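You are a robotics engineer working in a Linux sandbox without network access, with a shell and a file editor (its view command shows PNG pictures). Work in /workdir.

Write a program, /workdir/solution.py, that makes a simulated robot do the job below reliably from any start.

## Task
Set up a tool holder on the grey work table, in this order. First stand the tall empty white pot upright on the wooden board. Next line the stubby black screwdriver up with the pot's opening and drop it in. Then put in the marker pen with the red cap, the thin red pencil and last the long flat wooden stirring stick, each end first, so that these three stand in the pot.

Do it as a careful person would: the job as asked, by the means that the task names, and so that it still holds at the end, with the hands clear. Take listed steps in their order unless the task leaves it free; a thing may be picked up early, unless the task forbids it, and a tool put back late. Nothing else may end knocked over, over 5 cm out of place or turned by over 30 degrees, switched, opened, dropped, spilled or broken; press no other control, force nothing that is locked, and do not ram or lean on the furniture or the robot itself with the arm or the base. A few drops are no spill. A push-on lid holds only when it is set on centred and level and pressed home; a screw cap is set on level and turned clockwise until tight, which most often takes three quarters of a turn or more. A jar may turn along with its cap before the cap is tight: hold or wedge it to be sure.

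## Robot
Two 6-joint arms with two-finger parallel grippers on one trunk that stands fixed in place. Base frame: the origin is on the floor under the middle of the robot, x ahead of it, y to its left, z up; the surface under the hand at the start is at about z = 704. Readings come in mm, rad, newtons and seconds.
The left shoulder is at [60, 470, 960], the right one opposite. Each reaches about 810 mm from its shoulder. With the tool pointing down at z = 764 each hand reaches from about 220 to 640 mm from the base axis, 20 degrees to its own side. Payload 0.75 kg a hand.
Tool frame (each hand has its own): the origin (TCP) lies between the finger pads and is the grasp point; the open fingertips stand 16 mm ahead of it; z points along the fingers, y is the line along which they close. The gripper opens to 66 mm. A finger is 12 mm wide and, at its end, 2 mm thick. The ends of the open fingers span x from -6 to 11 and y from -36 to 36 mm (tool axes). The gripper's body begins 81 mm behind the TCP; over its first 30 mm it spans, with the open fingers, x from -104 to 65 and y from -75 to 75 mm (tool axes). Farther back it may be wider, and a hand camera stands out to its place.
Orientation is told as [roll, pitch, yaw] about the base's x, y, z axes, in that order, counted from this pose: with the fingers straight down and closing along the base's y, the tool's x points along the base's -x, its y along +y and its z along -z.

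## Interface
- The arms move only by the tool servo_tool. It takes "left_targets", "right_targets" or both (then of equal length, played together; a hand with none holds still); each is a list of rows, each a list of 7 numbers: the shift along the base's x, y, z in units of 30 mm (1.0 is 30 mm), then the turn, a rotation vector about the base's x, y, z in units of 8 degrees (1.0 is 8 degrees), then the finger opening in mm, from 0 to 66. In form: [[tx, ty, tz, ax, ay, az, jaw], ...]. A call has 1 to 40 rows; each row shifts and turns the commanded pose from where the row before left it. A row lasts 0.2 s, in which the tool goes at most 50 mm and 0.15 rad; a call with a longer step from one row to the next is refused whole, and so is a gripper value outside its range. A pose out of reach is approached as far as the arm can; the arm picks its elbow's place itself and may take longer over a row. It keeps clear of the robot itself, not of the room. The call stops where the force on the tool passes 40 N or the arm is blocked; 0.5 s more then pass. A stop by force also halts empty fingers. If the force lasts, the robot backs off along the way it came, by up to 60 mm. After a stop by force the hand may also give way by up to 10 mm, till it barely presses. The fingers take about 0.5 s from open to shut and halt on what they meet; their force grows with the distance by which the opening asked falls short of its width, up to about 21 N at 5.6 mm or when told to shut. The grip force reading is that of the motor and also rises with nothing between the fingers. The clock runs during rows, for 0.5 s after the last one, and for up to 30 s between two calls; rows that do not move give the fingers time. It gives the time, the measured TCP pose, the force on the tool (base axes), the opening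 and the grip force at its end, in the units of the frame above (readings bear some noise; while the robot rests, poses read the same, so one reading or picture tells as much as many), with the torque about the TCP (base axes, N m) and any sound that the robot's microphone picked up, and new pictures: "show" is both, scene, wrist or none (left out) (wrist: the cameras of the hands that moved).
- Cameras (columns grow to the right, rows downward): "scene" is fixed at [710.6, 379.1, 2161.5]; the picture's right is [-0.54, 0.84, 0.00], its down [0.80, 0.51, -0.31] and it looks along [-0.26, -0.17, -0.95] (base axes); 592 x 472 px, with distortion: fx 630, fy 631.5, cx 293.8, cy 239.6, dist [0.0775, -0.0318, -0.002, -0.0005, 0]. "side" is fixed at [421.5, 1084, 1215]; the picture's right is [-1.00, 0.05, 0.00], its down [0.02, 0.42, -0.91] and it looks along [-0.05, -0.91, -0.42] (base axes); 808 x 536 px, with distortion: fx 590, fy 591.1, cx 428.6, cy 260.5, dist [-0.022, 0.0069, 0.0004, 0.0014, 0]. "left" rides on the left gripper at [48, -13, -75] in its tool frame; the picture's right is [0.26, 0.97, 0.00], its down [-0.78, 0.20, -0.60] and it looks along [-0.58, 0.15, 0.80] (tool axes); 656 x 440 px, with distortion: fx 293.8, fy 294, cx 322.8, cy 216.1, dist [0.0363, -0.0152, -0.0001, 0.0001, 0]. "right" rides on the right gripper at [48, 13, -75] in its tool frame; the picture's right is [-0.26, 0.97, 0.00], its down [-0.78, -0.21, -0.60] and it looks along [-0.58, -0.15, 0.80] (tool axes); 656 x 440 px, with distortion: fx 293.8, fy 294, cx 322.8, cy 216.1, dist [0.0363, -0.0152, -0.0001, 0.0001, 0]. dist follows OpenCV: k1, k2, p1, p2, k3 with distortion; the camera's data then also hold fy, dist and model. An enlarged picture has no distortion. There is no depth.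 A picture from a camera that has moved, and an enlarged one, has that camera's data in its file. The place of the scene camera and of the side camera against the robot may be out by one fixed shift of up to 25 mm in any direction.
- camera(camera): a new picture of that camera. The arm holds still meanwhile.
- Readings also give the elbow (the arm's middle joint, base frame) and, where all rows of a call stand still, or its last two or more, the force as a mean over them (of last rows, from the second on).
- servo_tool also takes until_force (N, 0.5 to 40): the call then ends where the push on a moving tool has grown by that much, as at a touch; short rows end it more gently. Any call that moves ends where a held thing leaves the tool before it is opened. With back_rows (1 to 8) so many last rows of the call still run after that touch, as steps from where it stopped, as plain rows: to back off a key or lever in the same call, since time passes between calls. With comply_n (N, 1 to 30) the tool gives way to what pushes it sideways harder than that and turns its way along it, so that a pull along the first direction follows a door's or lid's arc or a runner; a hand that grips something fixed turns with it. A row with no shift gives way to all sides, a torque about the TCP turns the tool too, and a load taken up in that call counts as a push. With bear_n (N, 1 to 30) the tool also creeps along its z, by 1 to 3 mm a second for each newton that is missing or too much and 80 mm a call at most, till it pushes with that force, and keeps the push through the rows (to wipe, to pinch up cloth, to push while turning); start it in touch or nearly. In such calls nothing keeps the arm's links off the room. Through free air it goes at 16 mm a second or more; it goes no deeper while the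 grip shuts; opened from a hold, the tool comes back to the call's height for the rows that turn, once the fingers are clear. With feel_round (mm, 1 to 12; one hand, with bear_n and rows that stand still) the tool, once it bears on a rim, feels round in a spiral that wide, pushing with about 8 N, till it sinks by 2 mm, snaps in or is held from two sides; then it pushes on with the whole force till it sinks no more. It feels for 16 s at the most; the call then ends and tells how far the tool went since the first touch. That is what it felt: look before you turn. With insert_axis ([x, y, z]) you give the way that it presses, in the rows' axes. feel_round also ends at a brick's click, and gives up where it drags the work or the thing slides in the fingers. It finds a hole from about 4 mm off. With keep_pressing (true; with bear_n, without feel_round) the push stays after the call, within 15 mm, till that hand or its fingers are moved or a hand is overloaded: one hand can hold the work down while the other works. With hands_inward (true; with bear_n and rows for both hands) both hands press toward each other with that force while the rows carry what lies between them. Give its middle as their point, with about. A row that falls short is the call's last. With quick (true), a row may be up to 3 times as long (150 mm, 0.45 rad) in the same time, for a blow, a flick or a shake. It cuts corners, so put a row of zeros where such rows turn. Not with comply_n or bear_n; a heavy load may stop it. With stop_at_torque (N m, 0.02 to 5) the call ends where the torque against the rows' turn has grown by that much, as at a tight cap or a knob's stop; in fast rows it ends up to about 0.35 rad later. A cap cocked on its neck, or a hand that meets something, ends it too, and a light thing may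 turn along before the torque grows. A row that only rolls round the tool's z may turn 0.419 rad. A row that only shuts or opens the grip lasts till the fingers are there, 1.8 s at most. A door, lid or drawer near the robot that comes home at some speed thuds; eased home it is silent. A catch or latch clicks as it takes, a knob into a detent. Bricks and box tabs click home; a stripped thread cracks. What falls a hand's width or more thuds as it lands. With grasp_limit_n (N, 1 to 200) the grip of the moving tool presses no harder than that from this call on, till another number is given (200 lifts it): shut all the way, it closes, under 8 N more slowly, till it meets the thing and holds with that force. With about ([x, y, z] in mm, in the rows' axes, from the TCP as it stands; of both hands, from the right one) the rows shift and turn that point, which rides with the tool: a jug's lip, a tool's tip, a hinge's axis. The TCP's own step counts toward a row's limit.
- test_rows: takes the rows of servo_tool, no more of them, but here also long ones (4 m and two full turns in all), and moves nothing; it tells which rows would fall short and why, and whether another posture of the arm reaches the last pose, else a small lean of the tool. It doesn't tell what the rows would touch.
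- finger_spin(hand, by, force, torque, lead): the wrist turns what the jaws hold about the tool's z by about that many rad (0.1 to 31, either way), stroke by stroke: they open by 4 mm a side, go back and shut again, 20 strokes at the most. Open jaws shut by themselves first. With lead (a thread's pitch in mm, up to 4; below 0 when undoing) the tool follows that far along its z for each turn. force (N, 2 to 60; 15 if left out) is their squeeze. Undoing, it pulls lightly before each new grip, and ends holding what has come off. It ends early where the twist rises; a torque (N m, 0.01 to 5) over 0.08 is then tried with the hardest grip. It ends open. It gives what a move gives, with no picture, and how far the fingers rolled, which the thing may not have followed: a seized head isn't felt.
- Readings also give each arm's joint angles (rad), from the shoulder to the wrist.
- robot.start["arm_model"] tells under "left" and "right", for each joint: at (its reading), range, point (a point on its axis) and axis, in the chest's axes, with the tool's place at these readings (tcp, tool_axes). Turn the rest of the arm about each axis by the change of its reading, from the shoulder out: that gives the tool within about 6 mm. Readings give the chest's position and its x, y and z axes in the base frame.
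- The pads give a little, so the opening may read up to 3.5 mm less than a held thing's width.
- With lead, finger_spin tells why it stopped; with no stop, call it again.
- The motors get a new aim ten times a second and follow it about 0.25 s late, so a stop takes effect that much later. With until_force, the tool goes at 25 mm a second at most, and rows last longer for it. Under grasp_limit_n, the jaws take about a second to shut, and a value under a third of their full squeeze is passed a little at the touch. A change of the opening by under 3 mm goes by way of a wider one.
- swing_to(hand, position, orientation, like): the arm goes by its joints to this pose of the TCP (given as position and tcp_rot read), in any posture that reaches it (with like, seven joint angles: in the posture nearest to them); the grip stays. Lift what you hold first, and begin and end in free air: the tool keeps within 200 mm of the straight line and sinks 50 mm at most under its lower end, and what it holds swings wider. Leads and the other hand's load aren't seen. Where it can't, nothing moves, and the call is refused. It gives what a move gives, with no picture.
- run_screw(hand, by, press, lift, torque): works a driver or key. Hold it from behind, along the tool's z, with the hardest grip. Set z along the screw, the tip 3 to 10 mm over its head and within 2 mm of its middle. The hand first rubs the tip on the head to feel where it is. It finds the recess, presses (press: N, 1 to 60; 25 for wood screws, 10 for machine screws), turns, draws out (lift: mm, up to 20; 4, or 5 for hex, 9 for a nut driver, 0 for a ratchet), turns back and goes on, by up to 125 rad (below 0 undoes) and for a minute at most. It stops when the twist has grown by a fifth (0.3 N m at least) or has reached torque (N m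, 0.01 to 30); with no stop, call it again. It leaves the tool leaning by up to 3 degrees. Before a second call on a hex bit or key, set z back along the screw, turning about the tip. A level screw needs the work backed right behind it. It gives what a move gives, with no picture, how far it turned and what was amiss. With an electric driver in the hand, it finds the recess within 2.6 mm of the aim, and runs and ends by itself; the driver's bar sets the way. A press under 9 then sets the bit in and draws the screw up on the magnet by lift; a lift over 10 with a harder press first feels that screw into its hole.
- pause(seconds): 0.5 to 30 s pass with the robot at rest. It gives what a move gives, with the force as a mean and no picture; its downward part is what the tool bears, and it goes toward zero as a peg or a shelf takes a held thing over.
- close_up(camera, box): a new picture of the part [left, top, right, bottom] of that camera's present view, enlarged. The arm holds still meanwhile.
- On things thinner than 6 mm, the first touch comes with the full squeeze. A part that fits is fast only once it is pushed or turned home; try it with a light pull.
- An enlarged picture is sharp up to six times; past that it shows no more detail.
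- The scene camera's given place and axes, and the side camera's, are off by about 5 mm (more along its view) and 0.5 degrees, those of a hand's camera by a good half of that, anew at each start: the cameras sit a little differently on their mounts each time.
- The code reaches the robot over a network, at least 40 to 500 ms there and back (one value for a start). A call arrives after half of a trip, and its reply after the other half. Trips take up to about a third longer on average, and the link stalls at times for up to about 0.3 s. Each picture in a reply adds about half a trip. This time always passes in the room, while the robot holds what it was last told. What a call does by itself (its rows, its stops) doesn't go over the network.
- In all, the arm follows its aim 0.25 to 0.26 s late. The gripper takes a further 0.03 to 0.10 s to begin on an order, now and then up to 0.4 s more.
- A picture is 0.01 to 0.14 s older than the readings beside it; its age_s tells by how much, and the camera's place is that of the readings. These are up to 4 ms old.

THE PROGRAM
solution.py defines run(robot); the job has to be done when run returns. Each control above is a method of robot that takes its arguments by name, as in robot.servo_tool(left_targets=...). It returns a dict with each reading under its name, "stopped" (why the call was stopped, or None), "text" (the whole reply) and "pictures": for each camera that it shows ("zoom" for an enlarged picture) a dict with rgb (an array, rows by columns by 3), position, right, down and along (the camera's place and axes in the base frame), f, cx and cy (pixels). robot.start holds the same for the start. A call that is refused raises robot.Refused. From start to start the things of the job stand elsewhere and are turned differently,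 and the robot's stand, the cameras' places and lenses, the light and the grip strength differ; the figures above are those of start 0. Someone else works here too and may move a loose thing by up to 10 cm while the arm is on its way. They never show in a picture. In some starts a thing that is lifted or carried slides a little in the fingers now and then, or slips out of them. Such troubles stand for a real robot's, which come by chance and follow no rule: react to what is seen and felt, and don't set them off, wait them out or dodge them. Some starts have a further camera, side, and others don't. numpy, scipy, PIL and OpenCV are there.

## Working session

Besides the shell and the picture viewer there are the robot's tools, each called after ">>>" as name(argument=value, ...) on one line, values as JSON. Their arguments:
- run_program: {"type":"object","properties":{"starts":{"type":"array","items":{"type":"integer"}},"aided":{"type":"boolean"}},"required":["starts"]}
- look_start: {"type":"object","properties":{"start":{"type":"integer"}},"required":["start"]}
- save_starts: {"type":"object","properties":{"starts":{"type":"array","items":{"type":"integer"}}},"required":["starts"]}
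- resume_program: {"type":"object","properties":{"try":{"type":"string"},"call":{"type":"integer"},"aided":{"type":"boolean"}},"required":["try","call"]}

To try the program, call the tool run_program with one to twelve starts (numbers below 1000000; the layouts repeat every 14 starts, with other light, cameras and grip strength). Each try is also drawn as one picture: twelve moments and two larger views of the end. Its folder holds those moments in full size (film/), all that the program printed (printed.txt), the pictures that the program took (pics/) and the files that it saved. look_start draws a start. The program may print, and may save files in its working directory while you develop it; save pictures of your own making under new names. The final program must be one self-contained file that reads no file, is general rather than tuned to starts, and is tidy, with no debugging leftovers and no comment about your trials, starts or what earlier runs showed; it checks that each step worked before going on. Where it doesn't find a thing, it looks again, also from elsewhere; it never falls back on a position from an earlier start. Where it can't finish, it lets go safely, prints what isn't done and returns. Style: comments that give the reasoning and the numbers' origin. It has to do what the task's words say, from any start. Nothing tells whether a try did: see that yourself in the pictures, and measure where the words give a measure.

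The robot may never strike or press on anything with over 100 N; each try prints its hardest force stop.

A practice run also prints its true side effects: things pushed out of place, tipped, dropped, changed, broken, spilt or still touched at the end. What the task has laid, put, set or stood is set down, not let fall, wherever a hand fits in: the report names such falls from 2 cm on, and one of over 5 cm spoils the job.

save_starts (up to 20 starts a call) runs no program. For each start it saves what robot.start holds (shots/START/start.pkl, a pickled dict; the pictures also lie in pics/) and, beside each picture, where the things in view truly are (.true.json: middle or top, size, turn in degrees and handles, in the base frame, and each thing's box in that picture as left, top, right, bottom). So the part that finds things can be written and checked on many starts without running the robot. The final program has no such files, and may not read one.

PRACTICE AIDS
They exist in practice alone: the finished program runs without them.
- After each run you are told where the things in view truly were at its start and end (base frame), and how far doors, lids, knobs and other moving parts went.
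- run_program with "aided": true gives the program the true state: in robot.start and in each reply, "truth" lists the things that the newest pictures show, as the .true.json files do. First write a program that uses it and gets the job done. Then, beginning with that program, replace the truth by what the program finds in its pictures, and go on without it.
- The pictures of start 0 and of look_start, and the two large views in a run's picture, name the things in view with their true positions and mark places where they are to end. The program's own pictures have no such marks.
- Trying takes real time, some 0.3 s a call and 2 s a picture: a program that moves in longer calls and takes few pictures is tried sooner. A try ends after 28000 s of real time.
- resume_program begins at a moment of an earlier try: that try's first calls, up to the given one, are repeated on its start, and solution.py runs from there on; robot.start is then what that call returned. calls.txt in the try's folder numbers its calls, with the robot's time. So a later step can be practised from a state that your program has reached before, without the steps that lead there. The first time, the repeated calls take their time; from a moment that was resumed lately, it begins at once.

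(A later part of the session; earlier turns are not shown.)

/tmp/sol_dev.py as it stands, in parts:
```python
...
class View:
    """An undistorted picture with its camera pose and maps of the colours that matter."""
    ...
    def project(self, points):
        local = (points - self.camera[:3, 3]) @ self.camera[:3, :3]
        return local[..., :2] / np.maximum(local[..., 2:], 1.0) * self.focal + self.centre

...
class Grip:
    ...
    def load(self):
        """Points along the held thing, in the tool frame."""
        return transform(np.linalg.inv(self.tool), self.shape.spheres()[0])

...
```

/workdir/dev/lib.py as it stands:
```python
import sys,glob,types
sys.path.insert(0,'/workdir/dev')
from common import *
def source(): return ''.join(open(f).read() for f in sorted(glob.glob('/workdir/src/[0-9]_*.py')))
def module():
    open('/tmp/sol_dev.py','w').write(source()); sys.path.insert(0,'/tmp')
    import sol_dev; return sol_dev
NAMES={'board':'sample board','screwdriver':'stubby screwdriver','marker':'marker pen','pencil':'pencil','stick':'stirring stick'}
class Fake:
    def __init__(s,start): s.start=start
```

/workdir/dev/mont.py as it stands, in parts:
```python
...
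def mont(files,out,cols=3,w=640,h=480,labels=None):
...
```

```bash
cd /workdir; for s in 0 9 6 15; do echo == $s; grep -E "^(=====|PLAN|PEEK|TRUE|in pot|!!!|insert|touch|width|HELD|low look|REGRIP|#.*REFUSED)" runs/011_start$s/notes.txt | sed 's/  */ /g' | awk '/putting in the marker/{p=1} p' | sed -E 's/([0-9]\.[0-9]{2})[0-9]+/\1/g' | cut -c1-260 | grep -v "^TRUE \(stubby\|mixing\)" | head -48; done
```

```text
== 0
===== putting in the marker
PLAN marker right cost 3.30 end -1 slant -31 lean -0 goal [469.59 -0.42 787.85] [-0.06 -0.21 0.98]
low look 0.74 [-13.63 -1.11 0. ] 0.05
touch 1.97 [-0.66 1.2 -1.91]
width 19.4
HELD marker pen middle off (tool axes) [26.33 -0.09 42.01] tilt 0 expected 1 z [704.0, 722.0]
!!!!! putting in the marker: stopped (right hand): the held thing left the tool; the commanded pose is now the measured one
===== putting in the marker
in pot screwdriver 0.62 [473.15 42.76 736.5 ] [-0.8 -0.6 0. ]
in pot marker -0.15 [508.49 71.66 788.1 ] [ 0.12 -0.03 0.99]
PLAN marker right cost 3.28 end -1 slant -31 lean -0 goal [469.59 -0.42 787.85] [-0.06 -0.21 0.98]
low look 0.39 [2.23 0.15 0. ] 0.00
touch 2.06 [-1.23 0.62 -1.67]
width 19.3
HELD marker pen middle off (tool axes) [-0.48 0.09 1.7 ] tilt 1 expected 0 z [757.0, 776.0]
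HELD marker pen middle off (tool axes) [-1.8 0.91 0.34] tilt 101 expected 78 z [873.0, 1010.0]
HELD marker pen middle off (tool axes) [-1.85 1.91 0.36] tilt 101 expected 78 z [873.0, 1010.0]
insert 14.88 [-0.04 1.18 14.89]
HELD marker pen middle off (tool axes) [-1.04 1.38 0.07] tilt 102 expected 77 z [734.0, 870.0]
PEEK down pot [471 41 781] y25.0 t0 [716 846]; screw [478 36 736] y-147.0 t0 [720 753]; pen [471 1 802] y-106.0 t102 [734 870];
PEEK open pot [466 40 781] y23.0 t0 [716 846]; screw [473 35 736] y-150.0 t0 [720 753]; pen [467 0 787] y-110.0 t103 [719 856];
PEEK clear pot [460 21 781] y27.0 t0 [716 846]; screw [466 17 736] y-146.0 t0 [720 753]; pen [463 -20 787] y-106.0 t103 [719 856];
TRUE marker pen [463.0, -20.0, 787.0] yaw -106.0 tilt 103 [719.0, 856.0]
in pot screwdriver 0.55 [472.96 26.31 736.5 ] [-0.65 -0.76 0. ]
in pot marker 0.53 [461.04 -13.45 786.89] [-0.04 -0.31 0.95]
===== putting in the pencil
PLAN pencil right cost 1.46 end -1 slant 45 lean 0 goal [437.95 59.45 804.92] [-0.11 0.18 0.98]
low look 0.81 [-3.61 0.5 0. ] 0.00
touch -2.03 [-0.26 -0.22 2.61]
width 5.6
HELD pencil middle off (tool axes) [7.24 1.68 7.27] tilt 18 expected 1 z [745.0, 758.0]
HELD pencil middle off (tool axes) [10.29 -1.78 8.18] tilt 80 expected 78 z [864.0, 1035.0]
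HELD pencil middle off (tool axes) [10.29 -1.78 8.18] tilt 80 expected 78 z [864.0, 1035.0]
insert 12.19 [-1.67 1.39 12.2 ]
HELD pencil middle off (tool axes) [11.62 -2.81 8.42] tilt 79 expected 78 z [719.0, 890.0]
PEEK down pot [460 21 781] y27.0 t0 [716 846]; screw [466 17 736] y-146.0 t0 [720 753]; pen [463 -20 787] y-108.0 t103 [719 856]; penci [440 56 804] y126.0 t79 [719 890];
PEEK open pot [460 21 781] y27.0 t0 [716 846]; screw [466 16 736] y-146.0 t0 [720 753]; pen [463 -20 787] y-107.0 t103 [719 856]; penci [440 63 803] y117.0 t74 [719 887];
PEEK clear pot [460 21 781] y27.0 t0 [716 846]; screw [466 16 736] y-146.0 t0 [720 753]; pen [463 -20 787] y-107.0 t103 [719 856]; penci [440 63 803] y117.0 t74 [719 887];
TRUE marker pen [463.0, -20.0, 787.0] yaw -107.0 tilt 103 [719.0, 856.0]
TRUE pencil [440.0, 63.0, 803.0] yaw 117.0 tilt 74 [719.0, 887.0]
in pot screwdriver 0.65 [470.25 18.45 736.5 ] [-0.61 -0.79 0. ]
in pot marker 0.65 [462.94 -16.25 787.04] [-0.05 -0.3 0.95]
in pot pencil 0.84 [432. 71.37 805.88] [-0.05 0.11 0.99]
===== putting in the stick
PLAN stick left cost 0.90 end -1 slant 30 lean 0 goal [409.91 48.76 836.84] [-0.23 0.13 0.96]
low look 0.63 [3.79 0.86 0. ] -0.02
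touch 0.26 [-1.01 0.62 -0.89]
width 21.4
== 9
===== putting in the marker
REGRIP? 3.71 0.68 (array([ 549.37, -198.64, 713. ]), array([-0.17, -0.98, 0. ]))
low look 0.64 [ 2.68 -0.14 0. ] 0.01
touch 5.37 [ 0.9 1.34 -5.15]
width 18.2
HELD marker pen middle off (tool axes) [-0.4 6.6 7.19] tilt 0 expected 0 z [758.0, 776.0]
PLAN marker right cost 0.53 end -1 slant 38 lean 0 goal [449. 9.79 787.92] [0. 0.2 0.98]
low look 0.64 [-0.7 -1.37 0. ] 0.02
touch -0.69 [-1.84 -0.09 -0.55]
width 19.0
HELD marker pen middle off (tool axes) [7.22 4.01 4.26] tilt 1 expected 0 z [760.0, 779.0]
HELD marker pen middle off (tool axes) [-0.71 -5.52 1.69] tilt 78 expected 78 z [880.0, 1016.0]
HELD marker pen middle off (tool axes) [-1.35 -5.52 0.93] tilt 78 expected 78 z [881.0, 1017.0]
insert 2.40 [ 0.95 -0.5 2.41]
HELD marker pen middle off (tool axes) [ 1.02 -3.95 3.48] tilt 78 expected 78 z [720.0, 855.0]
PEEK down pot [453 -23 781] y-135.0 t0 [716 846]; screw [458 -22 736] y169.0 t22 [714 759]; pen [454 11 787] y91.0 t78 [720 855];
PEEK open pot [453 -23 781] y-135.0 t0 [716 846]; screw [458 -22 736] y169.0 t22 [714 759]; pen [454 15 787] y92.0 t74 [720 854];
PEEK clear pot [453 -23 781] y-135.0 t0 [716 846]; screw [458 -22 736] y169.0 t22 [714 759]; pen [454 15 787] y92.0 t74 [720 854];
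TRUE marker pen [454.0, 15.0, 787.0] yaw 92.0 tilt 74 [720.0, 854.0]
in pot screwdriver 0.58 [456.42 -31.12 736.5 ] [-0.98 0.21 0. ]
in pot marker 0.66 [448.65 8.07 786.64] [-0.01 0.33 0.94]
===== putting in the pencil
PLAN pencil right cost 0.58 end 1 slant 30 lean -0 goal [412.95 9.05 805.38] [ 0.12 -0.12 -0.98]
low look -0.02 [ 2.04 -12.38 0. ] -0.01
!!!!! putting in the pencil: the pencil is not where it was
===== putting in the pencil
PLAN pencil right cost 0.57 end -1 slant 30 lean 0 goal [412.95 9.05 805.38] [-0.12 0.12 0.98]
low look 0.73 [ 2.86 -0.12 0. ] 0.00
touch -0.74 [0.41 0.15 1.09]
width 5.8
HELD pencil middle off (tool axes) [0.18 6.37 0.57] tilt 3 expected 0 z [747.0, 756.0]
HELD pencil middle off (tool axes) [ 0.86 -6.26 0.23] tilt 81 expected 80 z [875.0, 1046.0]
HELD pencil middle off (tool axes) [ 0.86 -6.26 0.23] tilt 81 expected 80 z [875.0, 1046.0]
insert 1.91 [-1.11 1.91 1.92]
HELD pencil middle off (tool axes) [ 2.78 -5.24 0.67] tilt 79 expected 80 z [720.0, 890.0]
PEEK down pot [453 -23 781] y-135.0 t0 [716 846]; screw [458 -22 736] y169.0 t22 [714 759]; pen [454 15 787] y92.0 t74 [719 854]; penci [417 13 805] y137.0 t79 [720 890];
PEEK open pot [453 -23 781] y-135.0 t0 [716 846]; screw [459 -22 736] y169.0 t22 [714 759]; pen [454 15 787] y92.0 t74 [720 854]; penci [417 13 805] y137.0 t79 [720 890];
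PEEK clear pot [453 -23 781] y-135.0 t0 [716 846]; screw [459 -22 736] y169.0 t22 [714 759]; pen [454 15 787] y92.0 t74 [720 854]; penci [417 13 805] y137.0 t79 [720 890];
TRUE marker pen [454.0, 15.0, 787.0] yaw 92.0 tilt 74 [720.0, 854.0]
TRUE pencil [417.0, 13.0, 805.0] yaw 137.0 tilt 79 [720.0, 890.0]
in pot screwdriver 0.58 [456.52 -32.22 736.5 ] [-0.98 0.22 0. ]
in pot marker 0.68 [448.73 8.12 786.64] [-0.03 0.33 0.94]
in pot pencil 0.84 [407.92 13.97 806.03] [-0.06 0.06 1. ]
===== putting in the stick
PLAN stick left cost 0.50 end 1 slant 22 lean -0 goal [420.84 -75.77 837.96] [ 0.11 0.19 -0.98]
low look 0.56 [-0.33 1.39 0. ] -0.02
touch -0.52 [0.27 0.77 0.68]
width 20.8
== 6
===== putting in the marker
REGRIP? 4.51 1.43 (array([ 550.74, -296.38, 713. ]), array([-0.5 , -0.87, 0. ]))
low look 0.64 [1.8 1.28 0. ] -0.00
touch 1.08 [-0.21 1.86 -1.11]
width 19.2
HELD marker pen middle off (tool axes) [ 3.88 -5.56 0.62] tilt 1 expected 0 z [761.0, 783.0]
PLAN marker right cost 1.20 end -1 slant 38 lean 0 goal [ 386.37 -122.34 787.69] [-0.17 0.17 0.97]
low look 0.64 [-0.51 -0. 0. ] 0.03
touch -1.00 [-0.69 -0.26 0.73]
width 19.1
HELD marker pen middle off (tool axes) [5.45 0.45 2.06] tilt 2 expected 1 z [759.0, 779.0]
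HELD marker pen middle off (tool axes) [ 3.76 -4.26 -0.77] tilt 75 expected 76 z [873.0, 1009.0]
HELD marker pen middle off (tool axes) [ 3.76 -4.26 -0.77] tilt 75 expected 76 z [873.0, 1009.0]
insert 10.12 [-2.33 0.96 10.12]
HELD marker pen middle off (tool axes) [ 4.15 -2.79 -2.69] tilt 74 expected 77 z [729.0, 864.0]
PEEK down pot [ 421 -135 781] y84.0 t0 [716 846]; screw [ 424 -136 737] y153.0 t15 [711 762]; pen [ 389 -121 797] y139.0 t74 [729 864];
PEEK open pot [ 421 -135 781] y84.0 t0 [716 846]; screw [ 427 -134 736] y154.0 t22 [714 759]; pen [ 387 -120 787] y119.0 t72 [719 854];
PEEK clear pot [ 421 -135 781] y84.0 t0 [716 846]; screw [ 427 -134 736] y154.0 t22 [714 759]; pen [ 428 -135 768] y51.0 t125 [714 823];
TRUE marker pen [428.0, -135.0, 768.0] yaw 51.0 tilt 125 [714.0, 823.0]
in pot screwdriver 0.59 [ 424.13 -159.57 736.5 ] [-0.98 -0.2 0. ]
in pot marker 0.41 [ 424.28 -132.5 773.8 ] [0.51 0.5 0.7 ]
===== putting in the pencil
PLAN pencil right cost 1.88 end -1 slant -30 lean -0 goal [406.86 -92.68 805.11] [-0.05 0.19 0.98]
low look -0.44 [18.17 -3.89 0. ] -0.03
!!!!! putting in the pencil: the pencil is not where it was
===== putting in the pencil
PLAN pencil right cost 0.29 end 1 slant 30 lean -0 goal [ 384.45 -103.45 804.78] [ 0.16 -0.16 -0.98]
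low look 0.77 [-1.03 -1.13 0. ] 0.00
touch -0.51 [-0.45 0.21 0.33]
width 5.5
HELD pencil middle off (tool axes) [-4.36 -0.93 -3.66] tilt 103 expected 1 z [746.0, 756.0]
HELD pencil middle off (tool axes) [ 0.19 -2.74 -0.97] tilt 93 expected 77 z [878.0, 1048.0]
HELD pencil middle off (tool axes) [-0.3 -3.44 -0.46] tilt 93 expected 77 z [878.0, 1048.0]
insert -1.71 [ 0.64 0.83 -1.72]
HELD pencil middle off (tool axes) [ 0.5 -2.44 -1.93] tilt 92 expected 77 z [719.0, 889.0]
PEEK down pot [ 421 -135 781] y84.0 t0 [716 846]; screw [ 427 -134 736] y154.0 t22 [714 759]; pen [ 427 -135 768] y51.0 t125 [714 823]; penci [ 388 -102 804] y-44.0 t92 [719 889];
PEEK open pot [ 421 -135 781] y84.0 t0 [716 846]; screw [ 427 -134 736] y154.0 t22 [714 759]; pen [ 427 -135 768] y51.0 t125 [714 823]; penci [ 386 -100 804] y-44.0 t92 [719 888];
PEEK clear pot [ 421 -135 781] y84.0 t0 [716 846]; screw [ 427 -134 736] y154.0 t22 [714 759]; pen [ 427 -135 768] y51.0 t125 [714 823]; penci [ 386 -100 804] y-44.0 t92 [719 888];
TRUE marker pen [427.0, -135.0, 768.0] yaw 51.0 tilt 125 [714.0, 823.0]
TRUE pencil [386.0, -100.0, 804.0] yaw -44.0 tilt 92 [719.0, 888.0]
in pot screwdriver 0.57 [ 424.98 -159.32 736.5 ] [-0.99 -0.15 0. ]
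in pot marker 0.52 [ 428.27 -108.75 781.57] [0.54 0.04 0.84]
in pot pencil 0.80 [ 384.04 -103.1 803.68] [ 0.21 -0.19 -0.96]
===== putting in the stick
PLAN stick left cost 1.24 end 1 slant 13 lean -0 goal [ 361.1 -138. 838.86] [ 0.17 -0. -0.98]
low look 0.50 [ 2.31 -2.08 0. ] -0.01
touch -0.70 [0.62 0.44 0.87]
width 21.3
== 15
===== putting in the marker
PLAN marker right cost 2.62 end 1 slant 38 lean -0 goal [392.01 75.95 787.96] [-0.05 -0.19 -0.98]
low look 0.74 [4.16 3.41 0. ] 0.05
touch -0.30 [ 0.25 -0.86 0.58]
width 15.7
HELD marker pen middle off (tool axes) [ 1.09 0.23 -0.2 ] tilt 2 expected 0 z [760.0, 780.0]
HELD marker pen middle off (tool axes) [2.3 3.75 2.64] tilt 80 expected 79 z [876.0, 1013.0]
HELD marker pen middle off (tool axes) [2.3 3.75 2.64] tilt 80 expected 79 z [876.0, 1013.0]
insert 4.39 [-0.34 0.59 4.39]
HELD marker pen middle off (tool axes) [2.29 4.68 4.05] tilt 82 expected 79 z [719.0, 856.0]
PEEK down pot [392 39 781] y179.0 t0 [716 846]; screw [394 42 736] y-148.0 t22 [714 759]; pen [387 78 788] y-114.0 t82 [719 856];
PEEK open pot [392 39 781] y179.0 t0 [716 846]; screw [394 42 736] y-148.0 t22 [714 759]; pen [388 81 788] y-111.0 t79 [719 856];
PEEK clear pot [392 39 781] y179.0 t0 [716 846]; screw [394 42 736] y-148.0 t22 [714 759]; pen [388 81 788] y-111.0 t79 [719 856];
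TRUE marker pen [388.0, 81.0, 788.0] yaw -111.0 tilt 79 [719.0, 856.0]
in pot screwdriver 0.50 [401.58 30.67 736.5 ] [-0.96 -0.28 0. ]
in pot marker 0.63 [389.53 77.18 787.11] [-0.09 -0.28 -0.95]
===== putting in the pencil
PLAN pencil right cost 1.81 end -1 slant -45 lean -0 goal [393. -10.02 805.61] [ 0. -0.15 0.99]
low look 0.92 [-10.72 0.02 0. ] 0.00
touch 3.95 [-3.5 -2.47 -2.09]
width 5.5
HELD pencil middle off (tool axes) [-1.08 1.74 4.78] tilt 21 expected 0 z [744.0, 754.0]
HELD pencil middle off (tool axes) [-2. -2.13 6. ] tilt 98 expected 81 z [870.0, 1042.0]
HELD pencil middle off (tool axes) [-1.4 -1.13 6.8 ] tilt 98 expected 81 z [870.0, 1042.0]
insert 4.59 [ 1.11 -0.12 4.6 ]
HELD pencil middle off (tool axes) [-2.04 -2.02 6.24] tilt 98 expected 81 z [720.0, 891.0]
PEEK down pot [392 39 781] y179.0 t0 [716 846]; screw [394 42 736] y-148.0 t22 [714 759]; pen [388 81 788] y-111.0 t79 [719 856]; penci [392 -6 805] y-80.0 t98 [720 891];
PEEK open pot [392 39 781] y179.0 t0 [716 846]; screw [394 42 736] y-148.0 t22 [714 759]; pen [388 81 788] y-111.0 t79 [719 856]; penci [393 -12 805] y-81.0 t102 [720 890];
PEEK clear pot [392 39 781] y179.0 t0 [716 846]; screw [394 42 736] y-148.0 t22 [714 759]; pen [388 81 788] y-111.0 t79 [719 856]; penci [393 -12 805] y-81.0 t102 [720 890];
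TRUE marker pen [388.0, 81.0, 788.0] yaw -111.0 tilt 79 [719.0, 856.0]
TRUE pencil [393.0, -12.0, 805.0] yaw -81.0 tilt 102 [720.0, 890.0]
in pot screwdriver 0.62 [408.94 35.72 736.5 ] [-0.25 -0.97 0. ]
in pot marker 0.63 [389.78 77.3 787.13] [-0.09 -0.28 -0.95]
in pot pencil 0.84 [394.68 -21. 806.09] [ 0.03 -0.03 1. ]
===== putting in the stick
PLAN stick left cost 0.24 end -1 slant 22 lean 0 goal [344.91 11.24 836.84] [-0.23 -0.13 0.96]
low look 0.56 [0.97 3.92 0. ] -0.02
touch 1.40 [ 0.79 2.46 -1.2 ]
width 21.0
HELD stirring stick middle off (tool axes) [ 3.25 -0.51 1.35] tilt 1 expected 0 z [744.0, 753.0]
HELD stirring stick middle off (tool axes) [ 1.27 -1.96 5.57] tilt 77 expected 75 z [872.0, 1108.0]
HELD stirring stick middle off (tool axes) [ 1.27 -1.96 5.57] tilt 77 expected 75 z [872.0, 1108.0]
insert 12.99 [ 0.13 -1.93 12.99]
HELD stirring stick middle off (tool axes) [ 2.68 -3.2 4.16] tilt 77 expected 75 z [727.0, 963.0]
PEEK down pot [391 38 781] y179.0 t0 [716 846]; screw [394 38 737] y-149.0 t11 [712 761]; pen [392 33 769] y144.0 t139 [718 821]; penci [400 -12 804] y-56.0 t104 [720 889]; stick [342 9 845] y-152.0 t77 [727 963];
PEEK open pot [391 38 781] y179.0 t0 [716 846]; screw [397 36 736] y-149.0 t0 [720 753]; pen [392 33 769] y144.0 t139 [718 821]; penci [400 -12 804] y-55.0 t104 [720 889]; stick [341 6 848] y-153.0 t75 [731 965];
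PEEK clear pot [391 38 781] y179.0 t0 [716 846]; screw [397 36 736] y-149.0 t0 [720 753]; pen [392 33 769] y144.0 t139 [718 821]; penci [400 -12 804] y-55.0 t104 [720 889]; stick [341 6 848] y-153.0 t75 [731 965];
TRUE marker pen [392.0, 33.0, 769.0] yaw 144.0 tilt 139 [718.0, 821.0]
```

View /workdir/runs/011_start15/film.png

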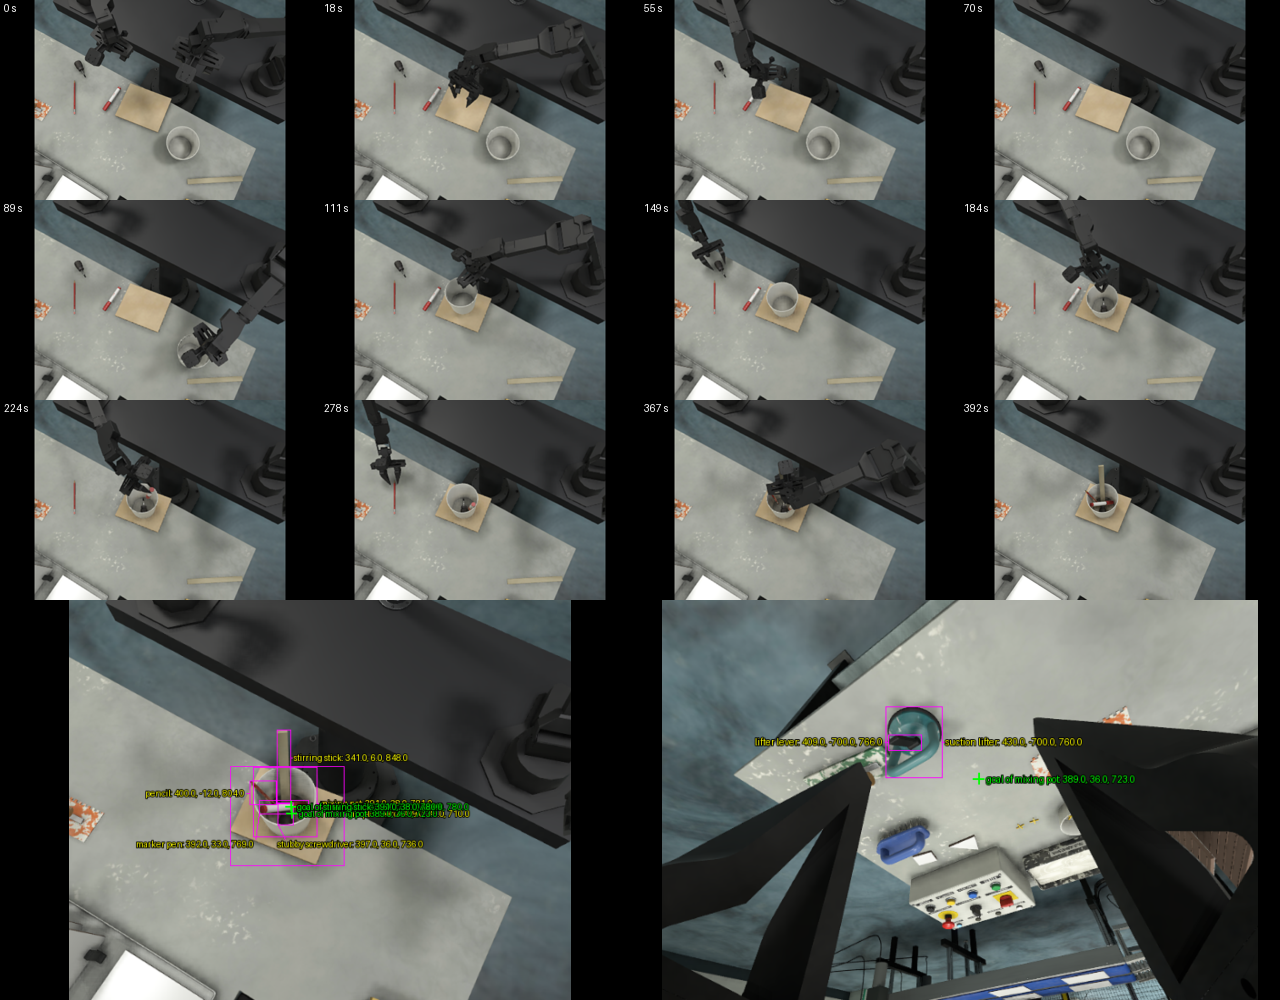

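```bash
cd /workdir; cat > dev/views.py <<'E'
import sys,pickle,glob; sys.path.insert(0,'/workdir/dev')
from lib import *
S=module()
def views(run,pred):
    log,V=pickle.load(open('/workdir/runs/%s/log.pkl'%run,'rb'))
    for v in V:
        if pred(v):
            v['picture']['rgb']=cv2.imdecode(v['picture']['rgb'],1)[:,:,::-1]; v['run']=run
            v['T']={t['name']:t for t in v['truth'] or []}
            yield v
def mk(v): return S.View(v['picture'],v['camera'],v['solids'],v['board'])
def undist(v):
    p=v['picture']; im=p['rgb'][:,:,::-1].copy()
    if p.get('dist') is not None: im=cv2.undistort(im,np.array([[p['f'],0,p['cx']],[0,p.get('fy',p['f']),p['cy']],[0,0,1]]),np.array(p['dist'],float))
    return im
def crop(v,view,centre,half,k=2):
    im=undist(v); c=view.project(np.array(centre,float))
    M=np.array([[k,0,k*(half-c[0])],[0,k,k*(half-c[1])]],float)
    return cv2.warpAffine(im,M,(2*half*k,2*half*k),flags=cv2.INTER_CUBIC),(lambda P:(view.project(np.asarray(P,float))*k+M[:,2]).astype(np.int32))
def runs(pat): return sorted(f.split('/')[-2] for f in glob.glob('/workdir/runs/%s/log.pkl'%pat))
E
cat > /tmp/v.py <<'E'
import sys; sys.path.insert(0,'/workdir/dev')
from views import *
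ims=[];L=[]
for r in runs('011*'):
    vs=list(views(r,lambda v:'inspect' in v['stack']))
    for v in [vs[0],vs[-3],vs[-2],vs[-1]]:
        view=mk(v); im,pr=crop(v,view,np.array(v['T']['mixing pot']['centre'])+[0,0,50],110); ims.append(im); L.append(r+' #%d'%v['call'])
mont(ims,'/tmp/m.png',4,360,360,L)
E
python3 /tmp/v.py
```

```text
(no output)
```

View /tmp/m.png

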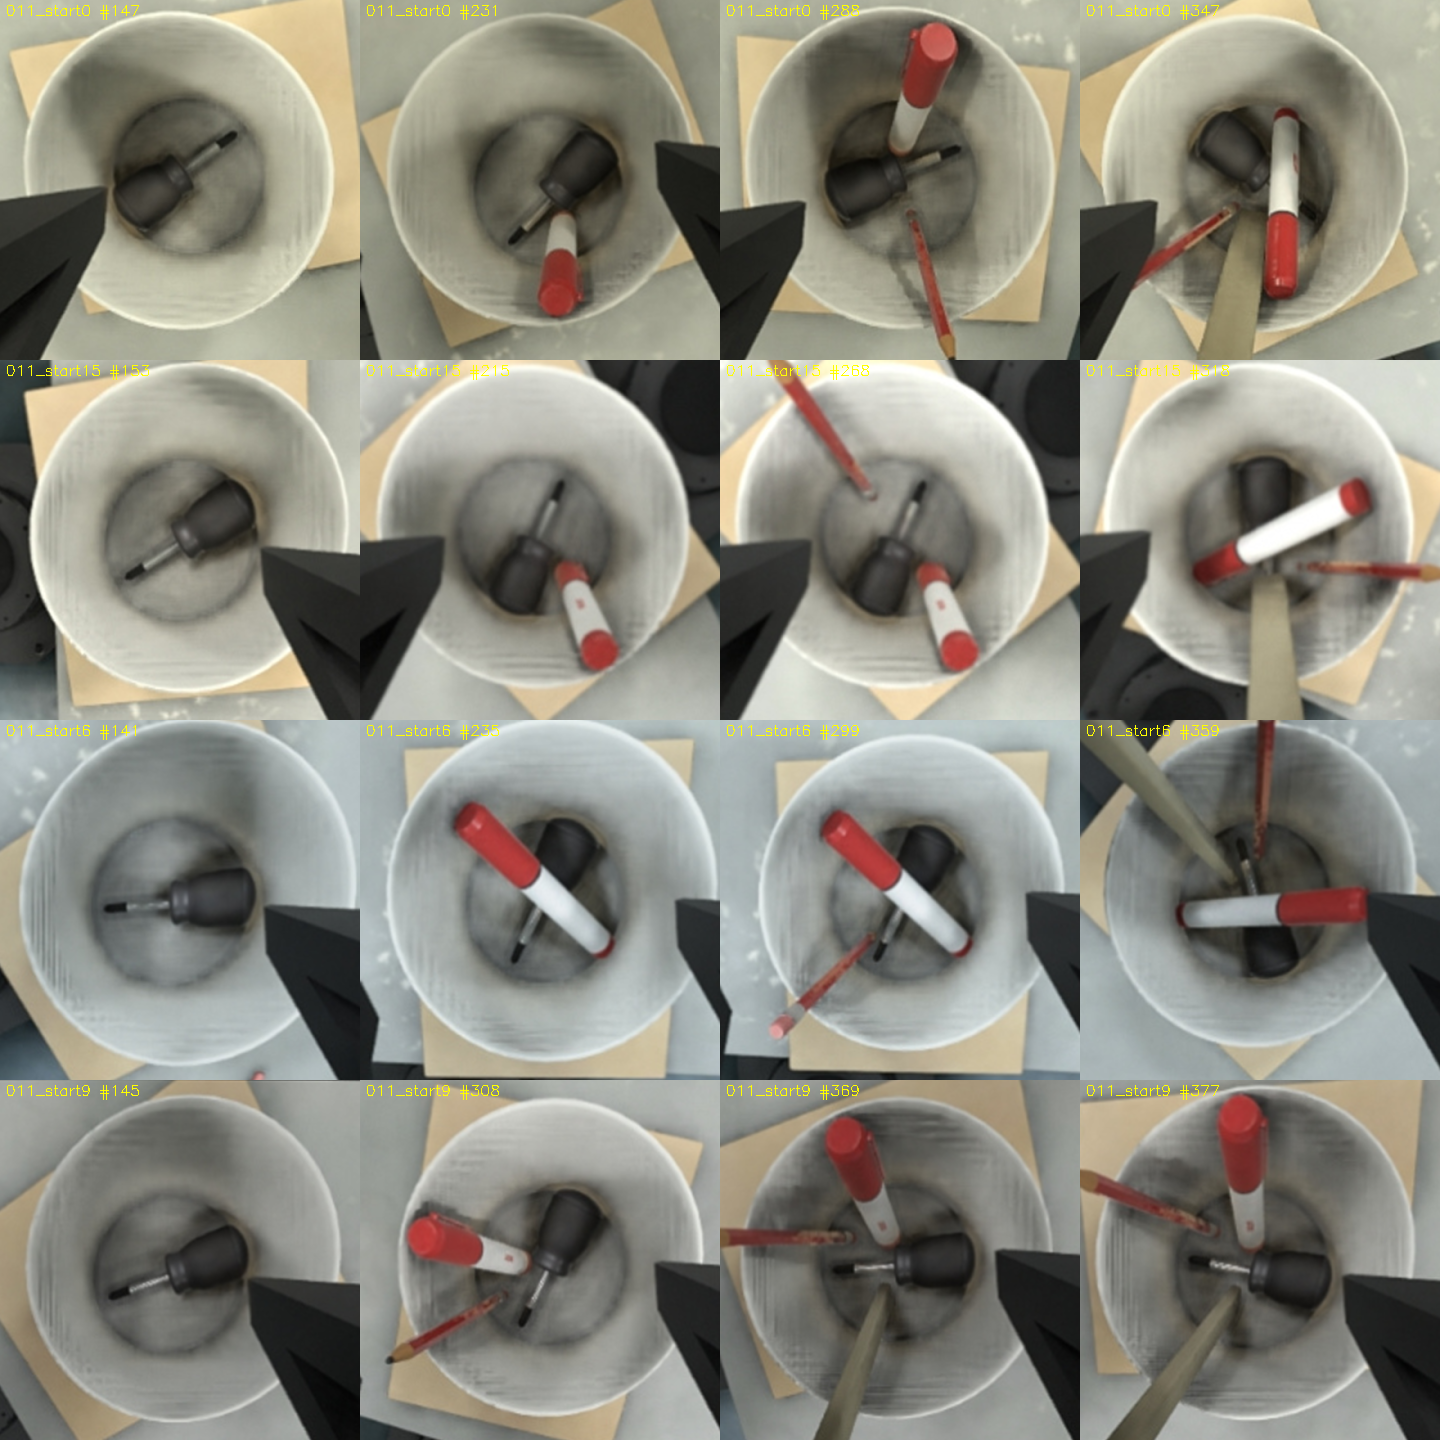

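```bash
cd /workdir; cat dev/fitm.py; cat > /tmp/v.py <<'E'
import sys; sys.path.insert(0,'/workdir/dev')
from views import *
ims=[];L=[]
for r in ['011_start9','011_start0']:
    vs=list(views(r,lambda v:v['stack'][0] in('lower_into_pot','peek','hand_view') or 'peek' in v['stack'] or 'lower_into_pot' in v['stack']))
    vs=[v for v in vs if v['picture'].get('dist') is not None]
    print(len(vs))
    for i,v in enumerate(vs):
        if i>=4: ims.append(undist(v)); L.append(r+' #%d'%v['call'])
mont(ims,'/tmp/m.png',4,400,268,L)
E
python3 /tmp/v.py; grep -E "^(=====|PLAN|PEEK|TRUE|in pot|!!!|insert|HELD)" runs/011_start0/notes.txt | sed 's/  */ /g' | tail -18 | cut -c1-260
```

```text
from pnp import *
out=pickle.load(open('/tmp/pnp.pkl','rb'))
def model(h,q,x,use):
    p,R=fk(h,q); X={k:x[i*6:i*6+6]*(k in use) for i,k in enumerate('jcbag')}
    p2,R2=fk(h,q+X['j']/300+X['g']/300*np.array([0,np.sin(q[1]+.2),np.sin(q[1]+q[2]),0,np.hypot(R[0,2],R[1,2]),0])); B=Rz(SG[h]*q[0])
    e=p2-p+R@X['c'][:3]+X['b'][:3]+B@X['a'][:3]
    w=Rot.from_matrix(R2@R.T).as_rotvec()+(R@X['c'][3:]+X['b'][3:]+B@X['a'][3:])/300
    return e,w
for use in ('','b','a','bc','ac','j','jc','jcb','jca'):
    E=[];W=[];XX=[]
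    for s in (3,9,11,13):
      for h in SH:
        D=[o for o in out if o[0]==s and o[1]==h]
        def res(x):
            r=[]
            for _,_,q,e,w,R,sd in D:
                e2,w2=model(h,q,x,use); r+=list(e2-e)+list((w2-w)*200)
            return np.r_[r,x/10]
        r=least_squares(res,np.zeros(30)); f=r.fun[:-30].reshape(-1,6); E+=list(f[:,:3]); W+=list(np.degrees(f[:,3:]/200)); XX.append(r.x)
    print(use,np.sqrt(np.mean(np.square(E),0)),np.sqrt(np.mean(np.square(W),0)),np.abs(E).max(0))
    if use in('bc','jc','ac'): print(np.round(np.array(XX)[:,np.abs(XX).max(0)>.01],1))
16
16
PLAN stick left cost 0.90 end -1 slant 30 lean 0 goal [409.91 48.76 836.84] [-0.23 0.13 0.96]
HELD stirring stick middle off (tool axes) [7.17 0.48 2.89] tilt 1 expected 1 z [753.0, 764.0]
HELD stirring stick middle off (tool axes) [ 3.79 -0.03 1.99] tilt 104 expected 75 z [873.0, 1108.0]
HELD stirring stick middle off (tool axes) [ 3.79 -0.03 1.99] tilt 104 expected 75 z [874.0, 1109.0]
insert 2.8291133676734717 [-0.13 -0.82 2.83]
HELD stirring stick middle off (tool axes) [3.35 0.18 2.18] tilt 106 expected 75 z [720.0, 953.0]
PEEK down pot [460 20 781] y27.0 t0 [716 847]; screw [467 16 736] y-145.0 t0 [720 753]; pen [451 8 772] y158.0 t63 [716 829]; penci [445 65 803] y107.0 t73 [720 887]; stick [411 47 836] y-27.0 t106 [720 953];
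PEEK open pot [460 20 781] y27.0 t0 [716 846]; screw [467 16 736] y-145.0 t0 [720 753]; pen [452 8 772] y158.0 t63 [716 829]; penci [445 65 803] y106.0 t73 [720 887]; stick [412 47 836] y-31.0 t107 [720 952];
PEEK clear pot [460 20 781] y27.0 t0 [716 846]; screw [467 16 736] y-145.0 t0 [720 753]; pen [452 8 772] y158.0 t63 [716 829]; penci [445 65 803] y106.0 t73 [720 887]; stick [412 47 836] y-31.0 t107 [720 952];
TRUE mixing pot [460.0, 20.0, 781.0] yaw 27.0 tilt 0 [716.0, 846.0]
TRUE stubby screwdriver [467.0, 16.0, 736.0] yaw -145.0 tilt 0 [720.0, 753.0]
TRUE marker pen [452.0, 8.0, 772.0] yaw 158.0 tilt 63 [716.0, 829.0]
TRUE pencil [445.0, 65.0, 803.0] yaw 106.0 tilt 73 [720.0, 887.0]
TRUE stirring stick [412.0, 47.0, 836.0] yaw -31.0 tilt 107 [720.0, 952.0]
in pot screwdriver 0.6553308665752411 [462.72 23.36 736.5 ] [-0.98 0.19 0. ]
in pot marker 0.5670501217246056 [432.52 38.44 780.41] [-0.16 -0.55 -0.82]
in pot pencil 0.6788155548274517 [441.24 67.42 803.81] [ 0.09 -0.26 -0.96]
in pot stick 0.8401435930281878 [407.04 51.27 836.58] [ 0.24 -0.13 -0.96]
```

View /tmp/m.png

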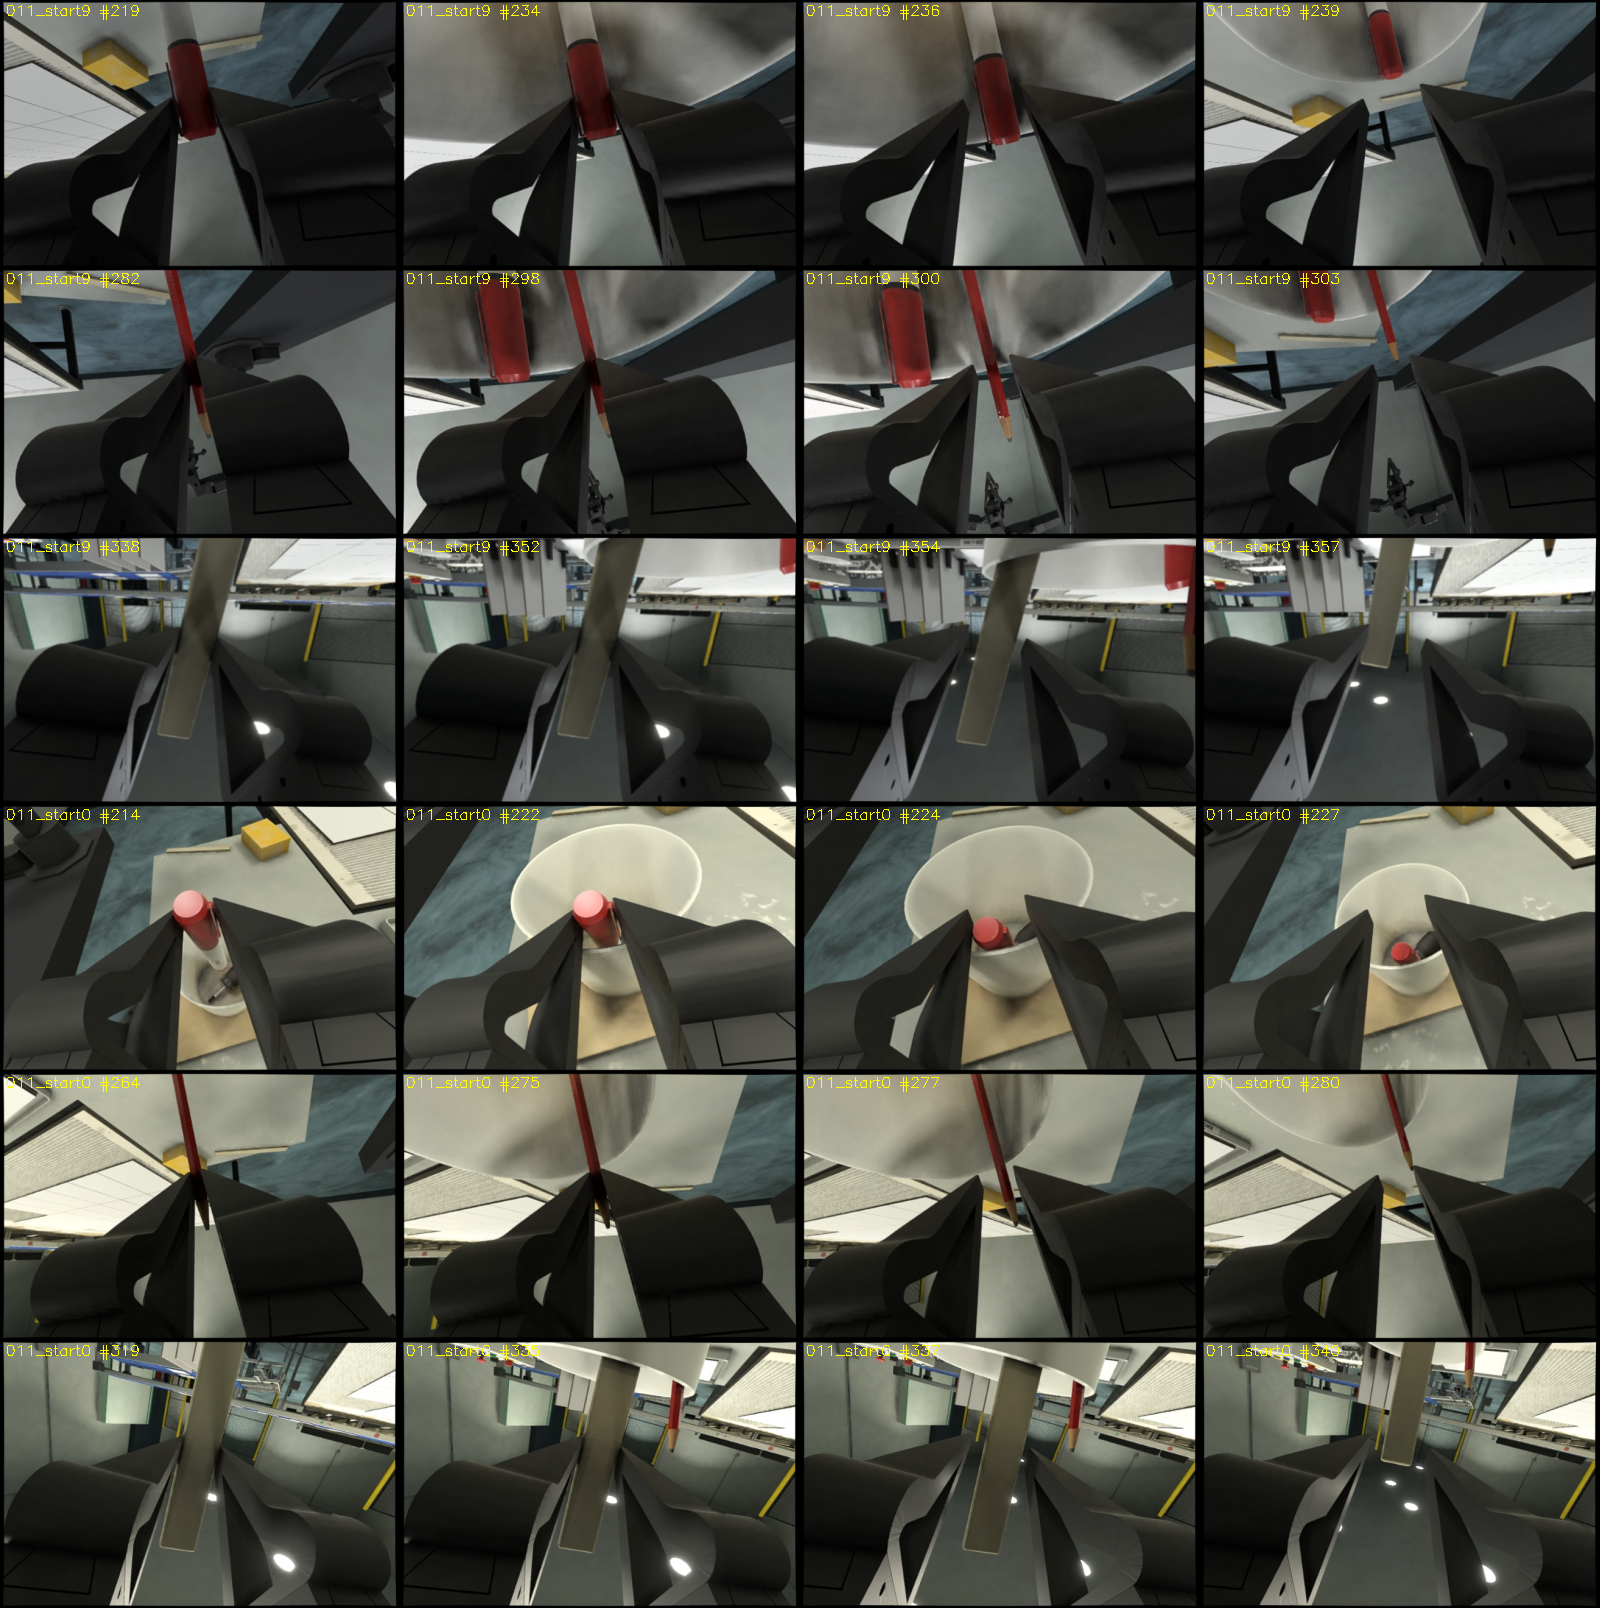

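```bash
cd /workdir; cat > dev/track.py <<'E'
import sys,pickle,numpy as np
log,V=pickle.load(open('/workdir/runs/%s/log.pkl'%sys.argv[1],'rb')); last={}
st={v['call']:v['stack'] for v in V}
for i,(n,k,r) in enumerate(log):
    if i not in st or i<int(sys.argv[2]): continue
    out=[]
    for t in r.get('truth') or []:
        if 'centre' not in t or 'lifter' in t['name']: continue
        key=(tuple(int(x) for x in t['centre']),t.get('yaw'),t.get('tilt'))
        if last.get(t['name'])!=key: out.append('%s %s'%(t['name'].split()[-1],key)); last[t['name']]=key
    print(i,'t%.0f'%r['t'],k.get('camera'),'/'.join(st[i][:2]),'pen seen' if any('marker' in t['name'] for t in r.get('truth') or []) else '',*out)
E
python3 dev/track.py 011_start0 227; python3 dev/track.py 011_start15 210;  python3 dev/track.py 010_start9 285 | head -14
```

```text
Traceback (most recent call last):
  File "/workdir/dev/track.py", line 11, in <module>
    print(i,'t%.0f'%r['t'],k.get('camera'),'/'.join(st[i][:2]),'pen seen' if any('marker' in t['name'] for t in r.get('truth') or []) else '',*out)
                    ~^^^^^
KeyError: 't'
Traceback (most recent call last):
  File "/workdir/dev/track.py", line 11, in <module>
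    print(i,'t%.0f'%r['t'],k.get('camera'),'/'.join(st[i][:2]),'pen seen' if any('marker' in t['name'] for t in r.get('truth') or []) else '',*out)
                    ~^^^^^
KeyError: 't'
Traceback (most recent call last):
  File "/workdir/dev/track.py", line 11, in <module>
    print(i,'t%.0f'%r['t'],k.get('camera'),'/'.join(st[i][:2]),'pen seen' if any('marker' in t['name'] for t in r.get('truth') or []) else '',*out)
                    ~^^^^^
KeyError: 't'
```

```bash
cd /workdir; sed -i "s/'t%.0f'%r\['t'\],//" dev/track.py; python3 dev/track.py 011_start0 227; python3 dev/track.py 011_start15 210;  python3 dev/track.py 010_start9 285 | head -14
```

```text
227 right peek/put_in pen seen pot ((460, 21, 781), 27.0, 0) board ((458, 29, 710), -172.0, 0) screwdriver ((466, 17, 736), -146.0, 0) pen ((463, -20, 787), -106.0, 103) pencil ((505, -195, 708), -170.0, 0) stick ((466, 543, 708), -21.0, 0) spreader ((650, -426, 739), -86.0, 0)
231 right look_at/inspect pen seen
235 scene take_overview/survey pen seen
239 right look_at/locate pen seen tile ((925, -276, 815), -84.0, 90) tile ((929, -218, 815), -60.0, 90) tile ((925, -160, 815), -84.0, 90) tile ((929, -334, 815), -60.0, 90) tray ((925, -135, 731), -90.0, 0) pot ((830, -500, 727), -90.0, 0)
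244 right pick_up/put_in pen seen
256 right pick_up/put_in pen seen pencil ((501, -198, 751), -170.0, 18)
263 scene lower_into_pot/put_in pen seen pencil ((441, 55, 949), 121.0, 80)
264 right lower_into_pot/put_in pen seen
275 right peek/put_in pen seen pen ((463, -20, 787), -108.0, 103) pencil ((440, 56, 804), 126.0, 79)
277 right peek/put_in pen seen screwdriver ((466, 16, 736), -146.0, 0) pen ((463, -20, 787), -107.0, 103) pencil ((440, 63, 803), 117.0, 74)
280 right peek/put_in pen seen
288 left look_at/inspect pen seen
292 scene take_overview/survey pen seen
295 left look_at/locate pen seen sponge ((680, 475, 727), None, None)
299 left pick_up/put_in pen seen
310 left pick_up/put_in pen seen stick ((471, 541, 759), -21.0, 1)
318 scene lower_into_pot/put_in pen seen stick ((410, 48, 991), -27.0, 104)
319 left lower_into_pot/put_in pen seen stick ((410, 48, 991), -28.0, 104)
335 left peek/put_in pen seen pot ((460, 20, 781), 27.0, 0) screwdriver ((467, 16, 736), -145.0, 0) pen ((451, 8, 772), 158.0, 63) pencil ((445, 65, 803), 107.0, 73) stick ((411, 47, 836), -27.0, 106)
337 left peek/put_in pen seen pen ((452, 8, 772), 158.0, 63) pencil ((445, 65, 803), 106.0, 73) stick ((412, 47, 836), -31.0, 107)
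340 left peek/put_in pen seen
347 left look_at/inspect pen seen
351 scene take_overview pen seen
215 left look_at/inspect pen seen pot ((392, 39, 781), 179.0, 0) board ((389, 36, 710), 98.0, 0) screwdriver ((394, 42, 736), -148.0, 22) pen ((388, 81, 788), -111.0, 79) pencil ((512, -280, 708), -144.0, 0) stick ((519, 475, 708), 123.0, 0)
219 scene take_overview/survey pen seen
223 right look_at/locate pen seen spreader ((650, -444, 739), -86.0, 0) tile ((929, -218, 815), -60.0, 90) tile ((925, -160, 815), -84.0, 90)
228 right pick_up/put_in pen seen pot ((830, -500, 727), -90.0, 0)
238 right pick_up/put_in pen seen pencil ((510, -275, 749), -143.0, 21)
243 scene lower_into_pot/put_in pen seen pencil ((389, -7, 956), -80.0, 98)
244 right lower_into_pot/put_in pen seen pencil ((390, -6, 956), -80.0, 98)
255 right peek/put_in pen seen pencil ((392, -6, 805), -80.0, 98)
257 right peek/put_in pen seen pencil ((393, -12, 805), -81.0, 102)
260 right peek/put_in pen seen
268 left look_at/inspect pen seen
272 scene take_overview/survey pen seen
276 left look_at/locate pen seen sponge ((680, 475, 727), None, None)
279 left pick_up/put_in pen seen
291 left pick_up/put_in pen seen stick ((516, 473, 749), 124.0, 1)
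297 scene lower_into_pot/put_in pen seen stick ((341, 9, 990), -147.0, 77)
298 left lower_into_pot/put_in pen seen
307 left peek/put_in pen seen pot ((391, 38, 781), 179.0, 0) screwdriver ((394, 38, 737), -149.0, 11) pen ((392, 33, 769), 144.0, 139) pencil ((400, -12, 804), -56.0, 104) stick ((342, 9, 845), -152.0, 77)
309 left peek/put_in pen seen screwdriver ((397, 36, 736), -149.0, 0) pencil ((400, -12, 804), -55.0, 104) stick ((341, 6, 848), -153.0, 75)
312 left peek/put_in pen seen
318 left look_at/inspect pen seen
322 scene take_overview pen seen
288 right look_at/inspect pen seen pot ((458, -13, 781), -128.0, 0) board ((442, -13, 710), 4.0, 0) screwdriver ((462, -15, 736), 171.0, 0) pen ((454, 26, 787), 82.0, 75) pencil ((365, -202, 708), -49.0, 0) stick ((411, 364, 708), -8.0, 0)
292 scene take_overview/survey pen seen
295 right look_at/locate pen seen spreader ((650, -527, 739), -86.0, 0)
300 right pick_up/put_in pen seen
308 right pick_up/put_in pen seen pencil ((363, -203, 753), -50.0, 16)
319 scene lower_into_pot/put_in pen seen pencil ((431, -59, 964), 61.0, 99)
320 right lower_into_pot/put_in pen seen
341 right look_at/inspect pen seen pot ((442, -38, 781), -124.0, 0) screwdriver ((446, -41, 736), 175.0, 0) pen ((443, -42, 769), -44.0, 126) pencil ((415, -83, 804), 51.0, 102)
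345 scene take_overview/survey pen seen
348 left look_at/locate pen seen sponge ((680, 325, 727), None, None)
351 left pick_up/put_in pen seen
365 scene take_overview/survey pen seen stick ((410, 357, 708), -10.0, 0)
368 left look_at/locate pen seen
371 left pick_up/put_in pen seen
```

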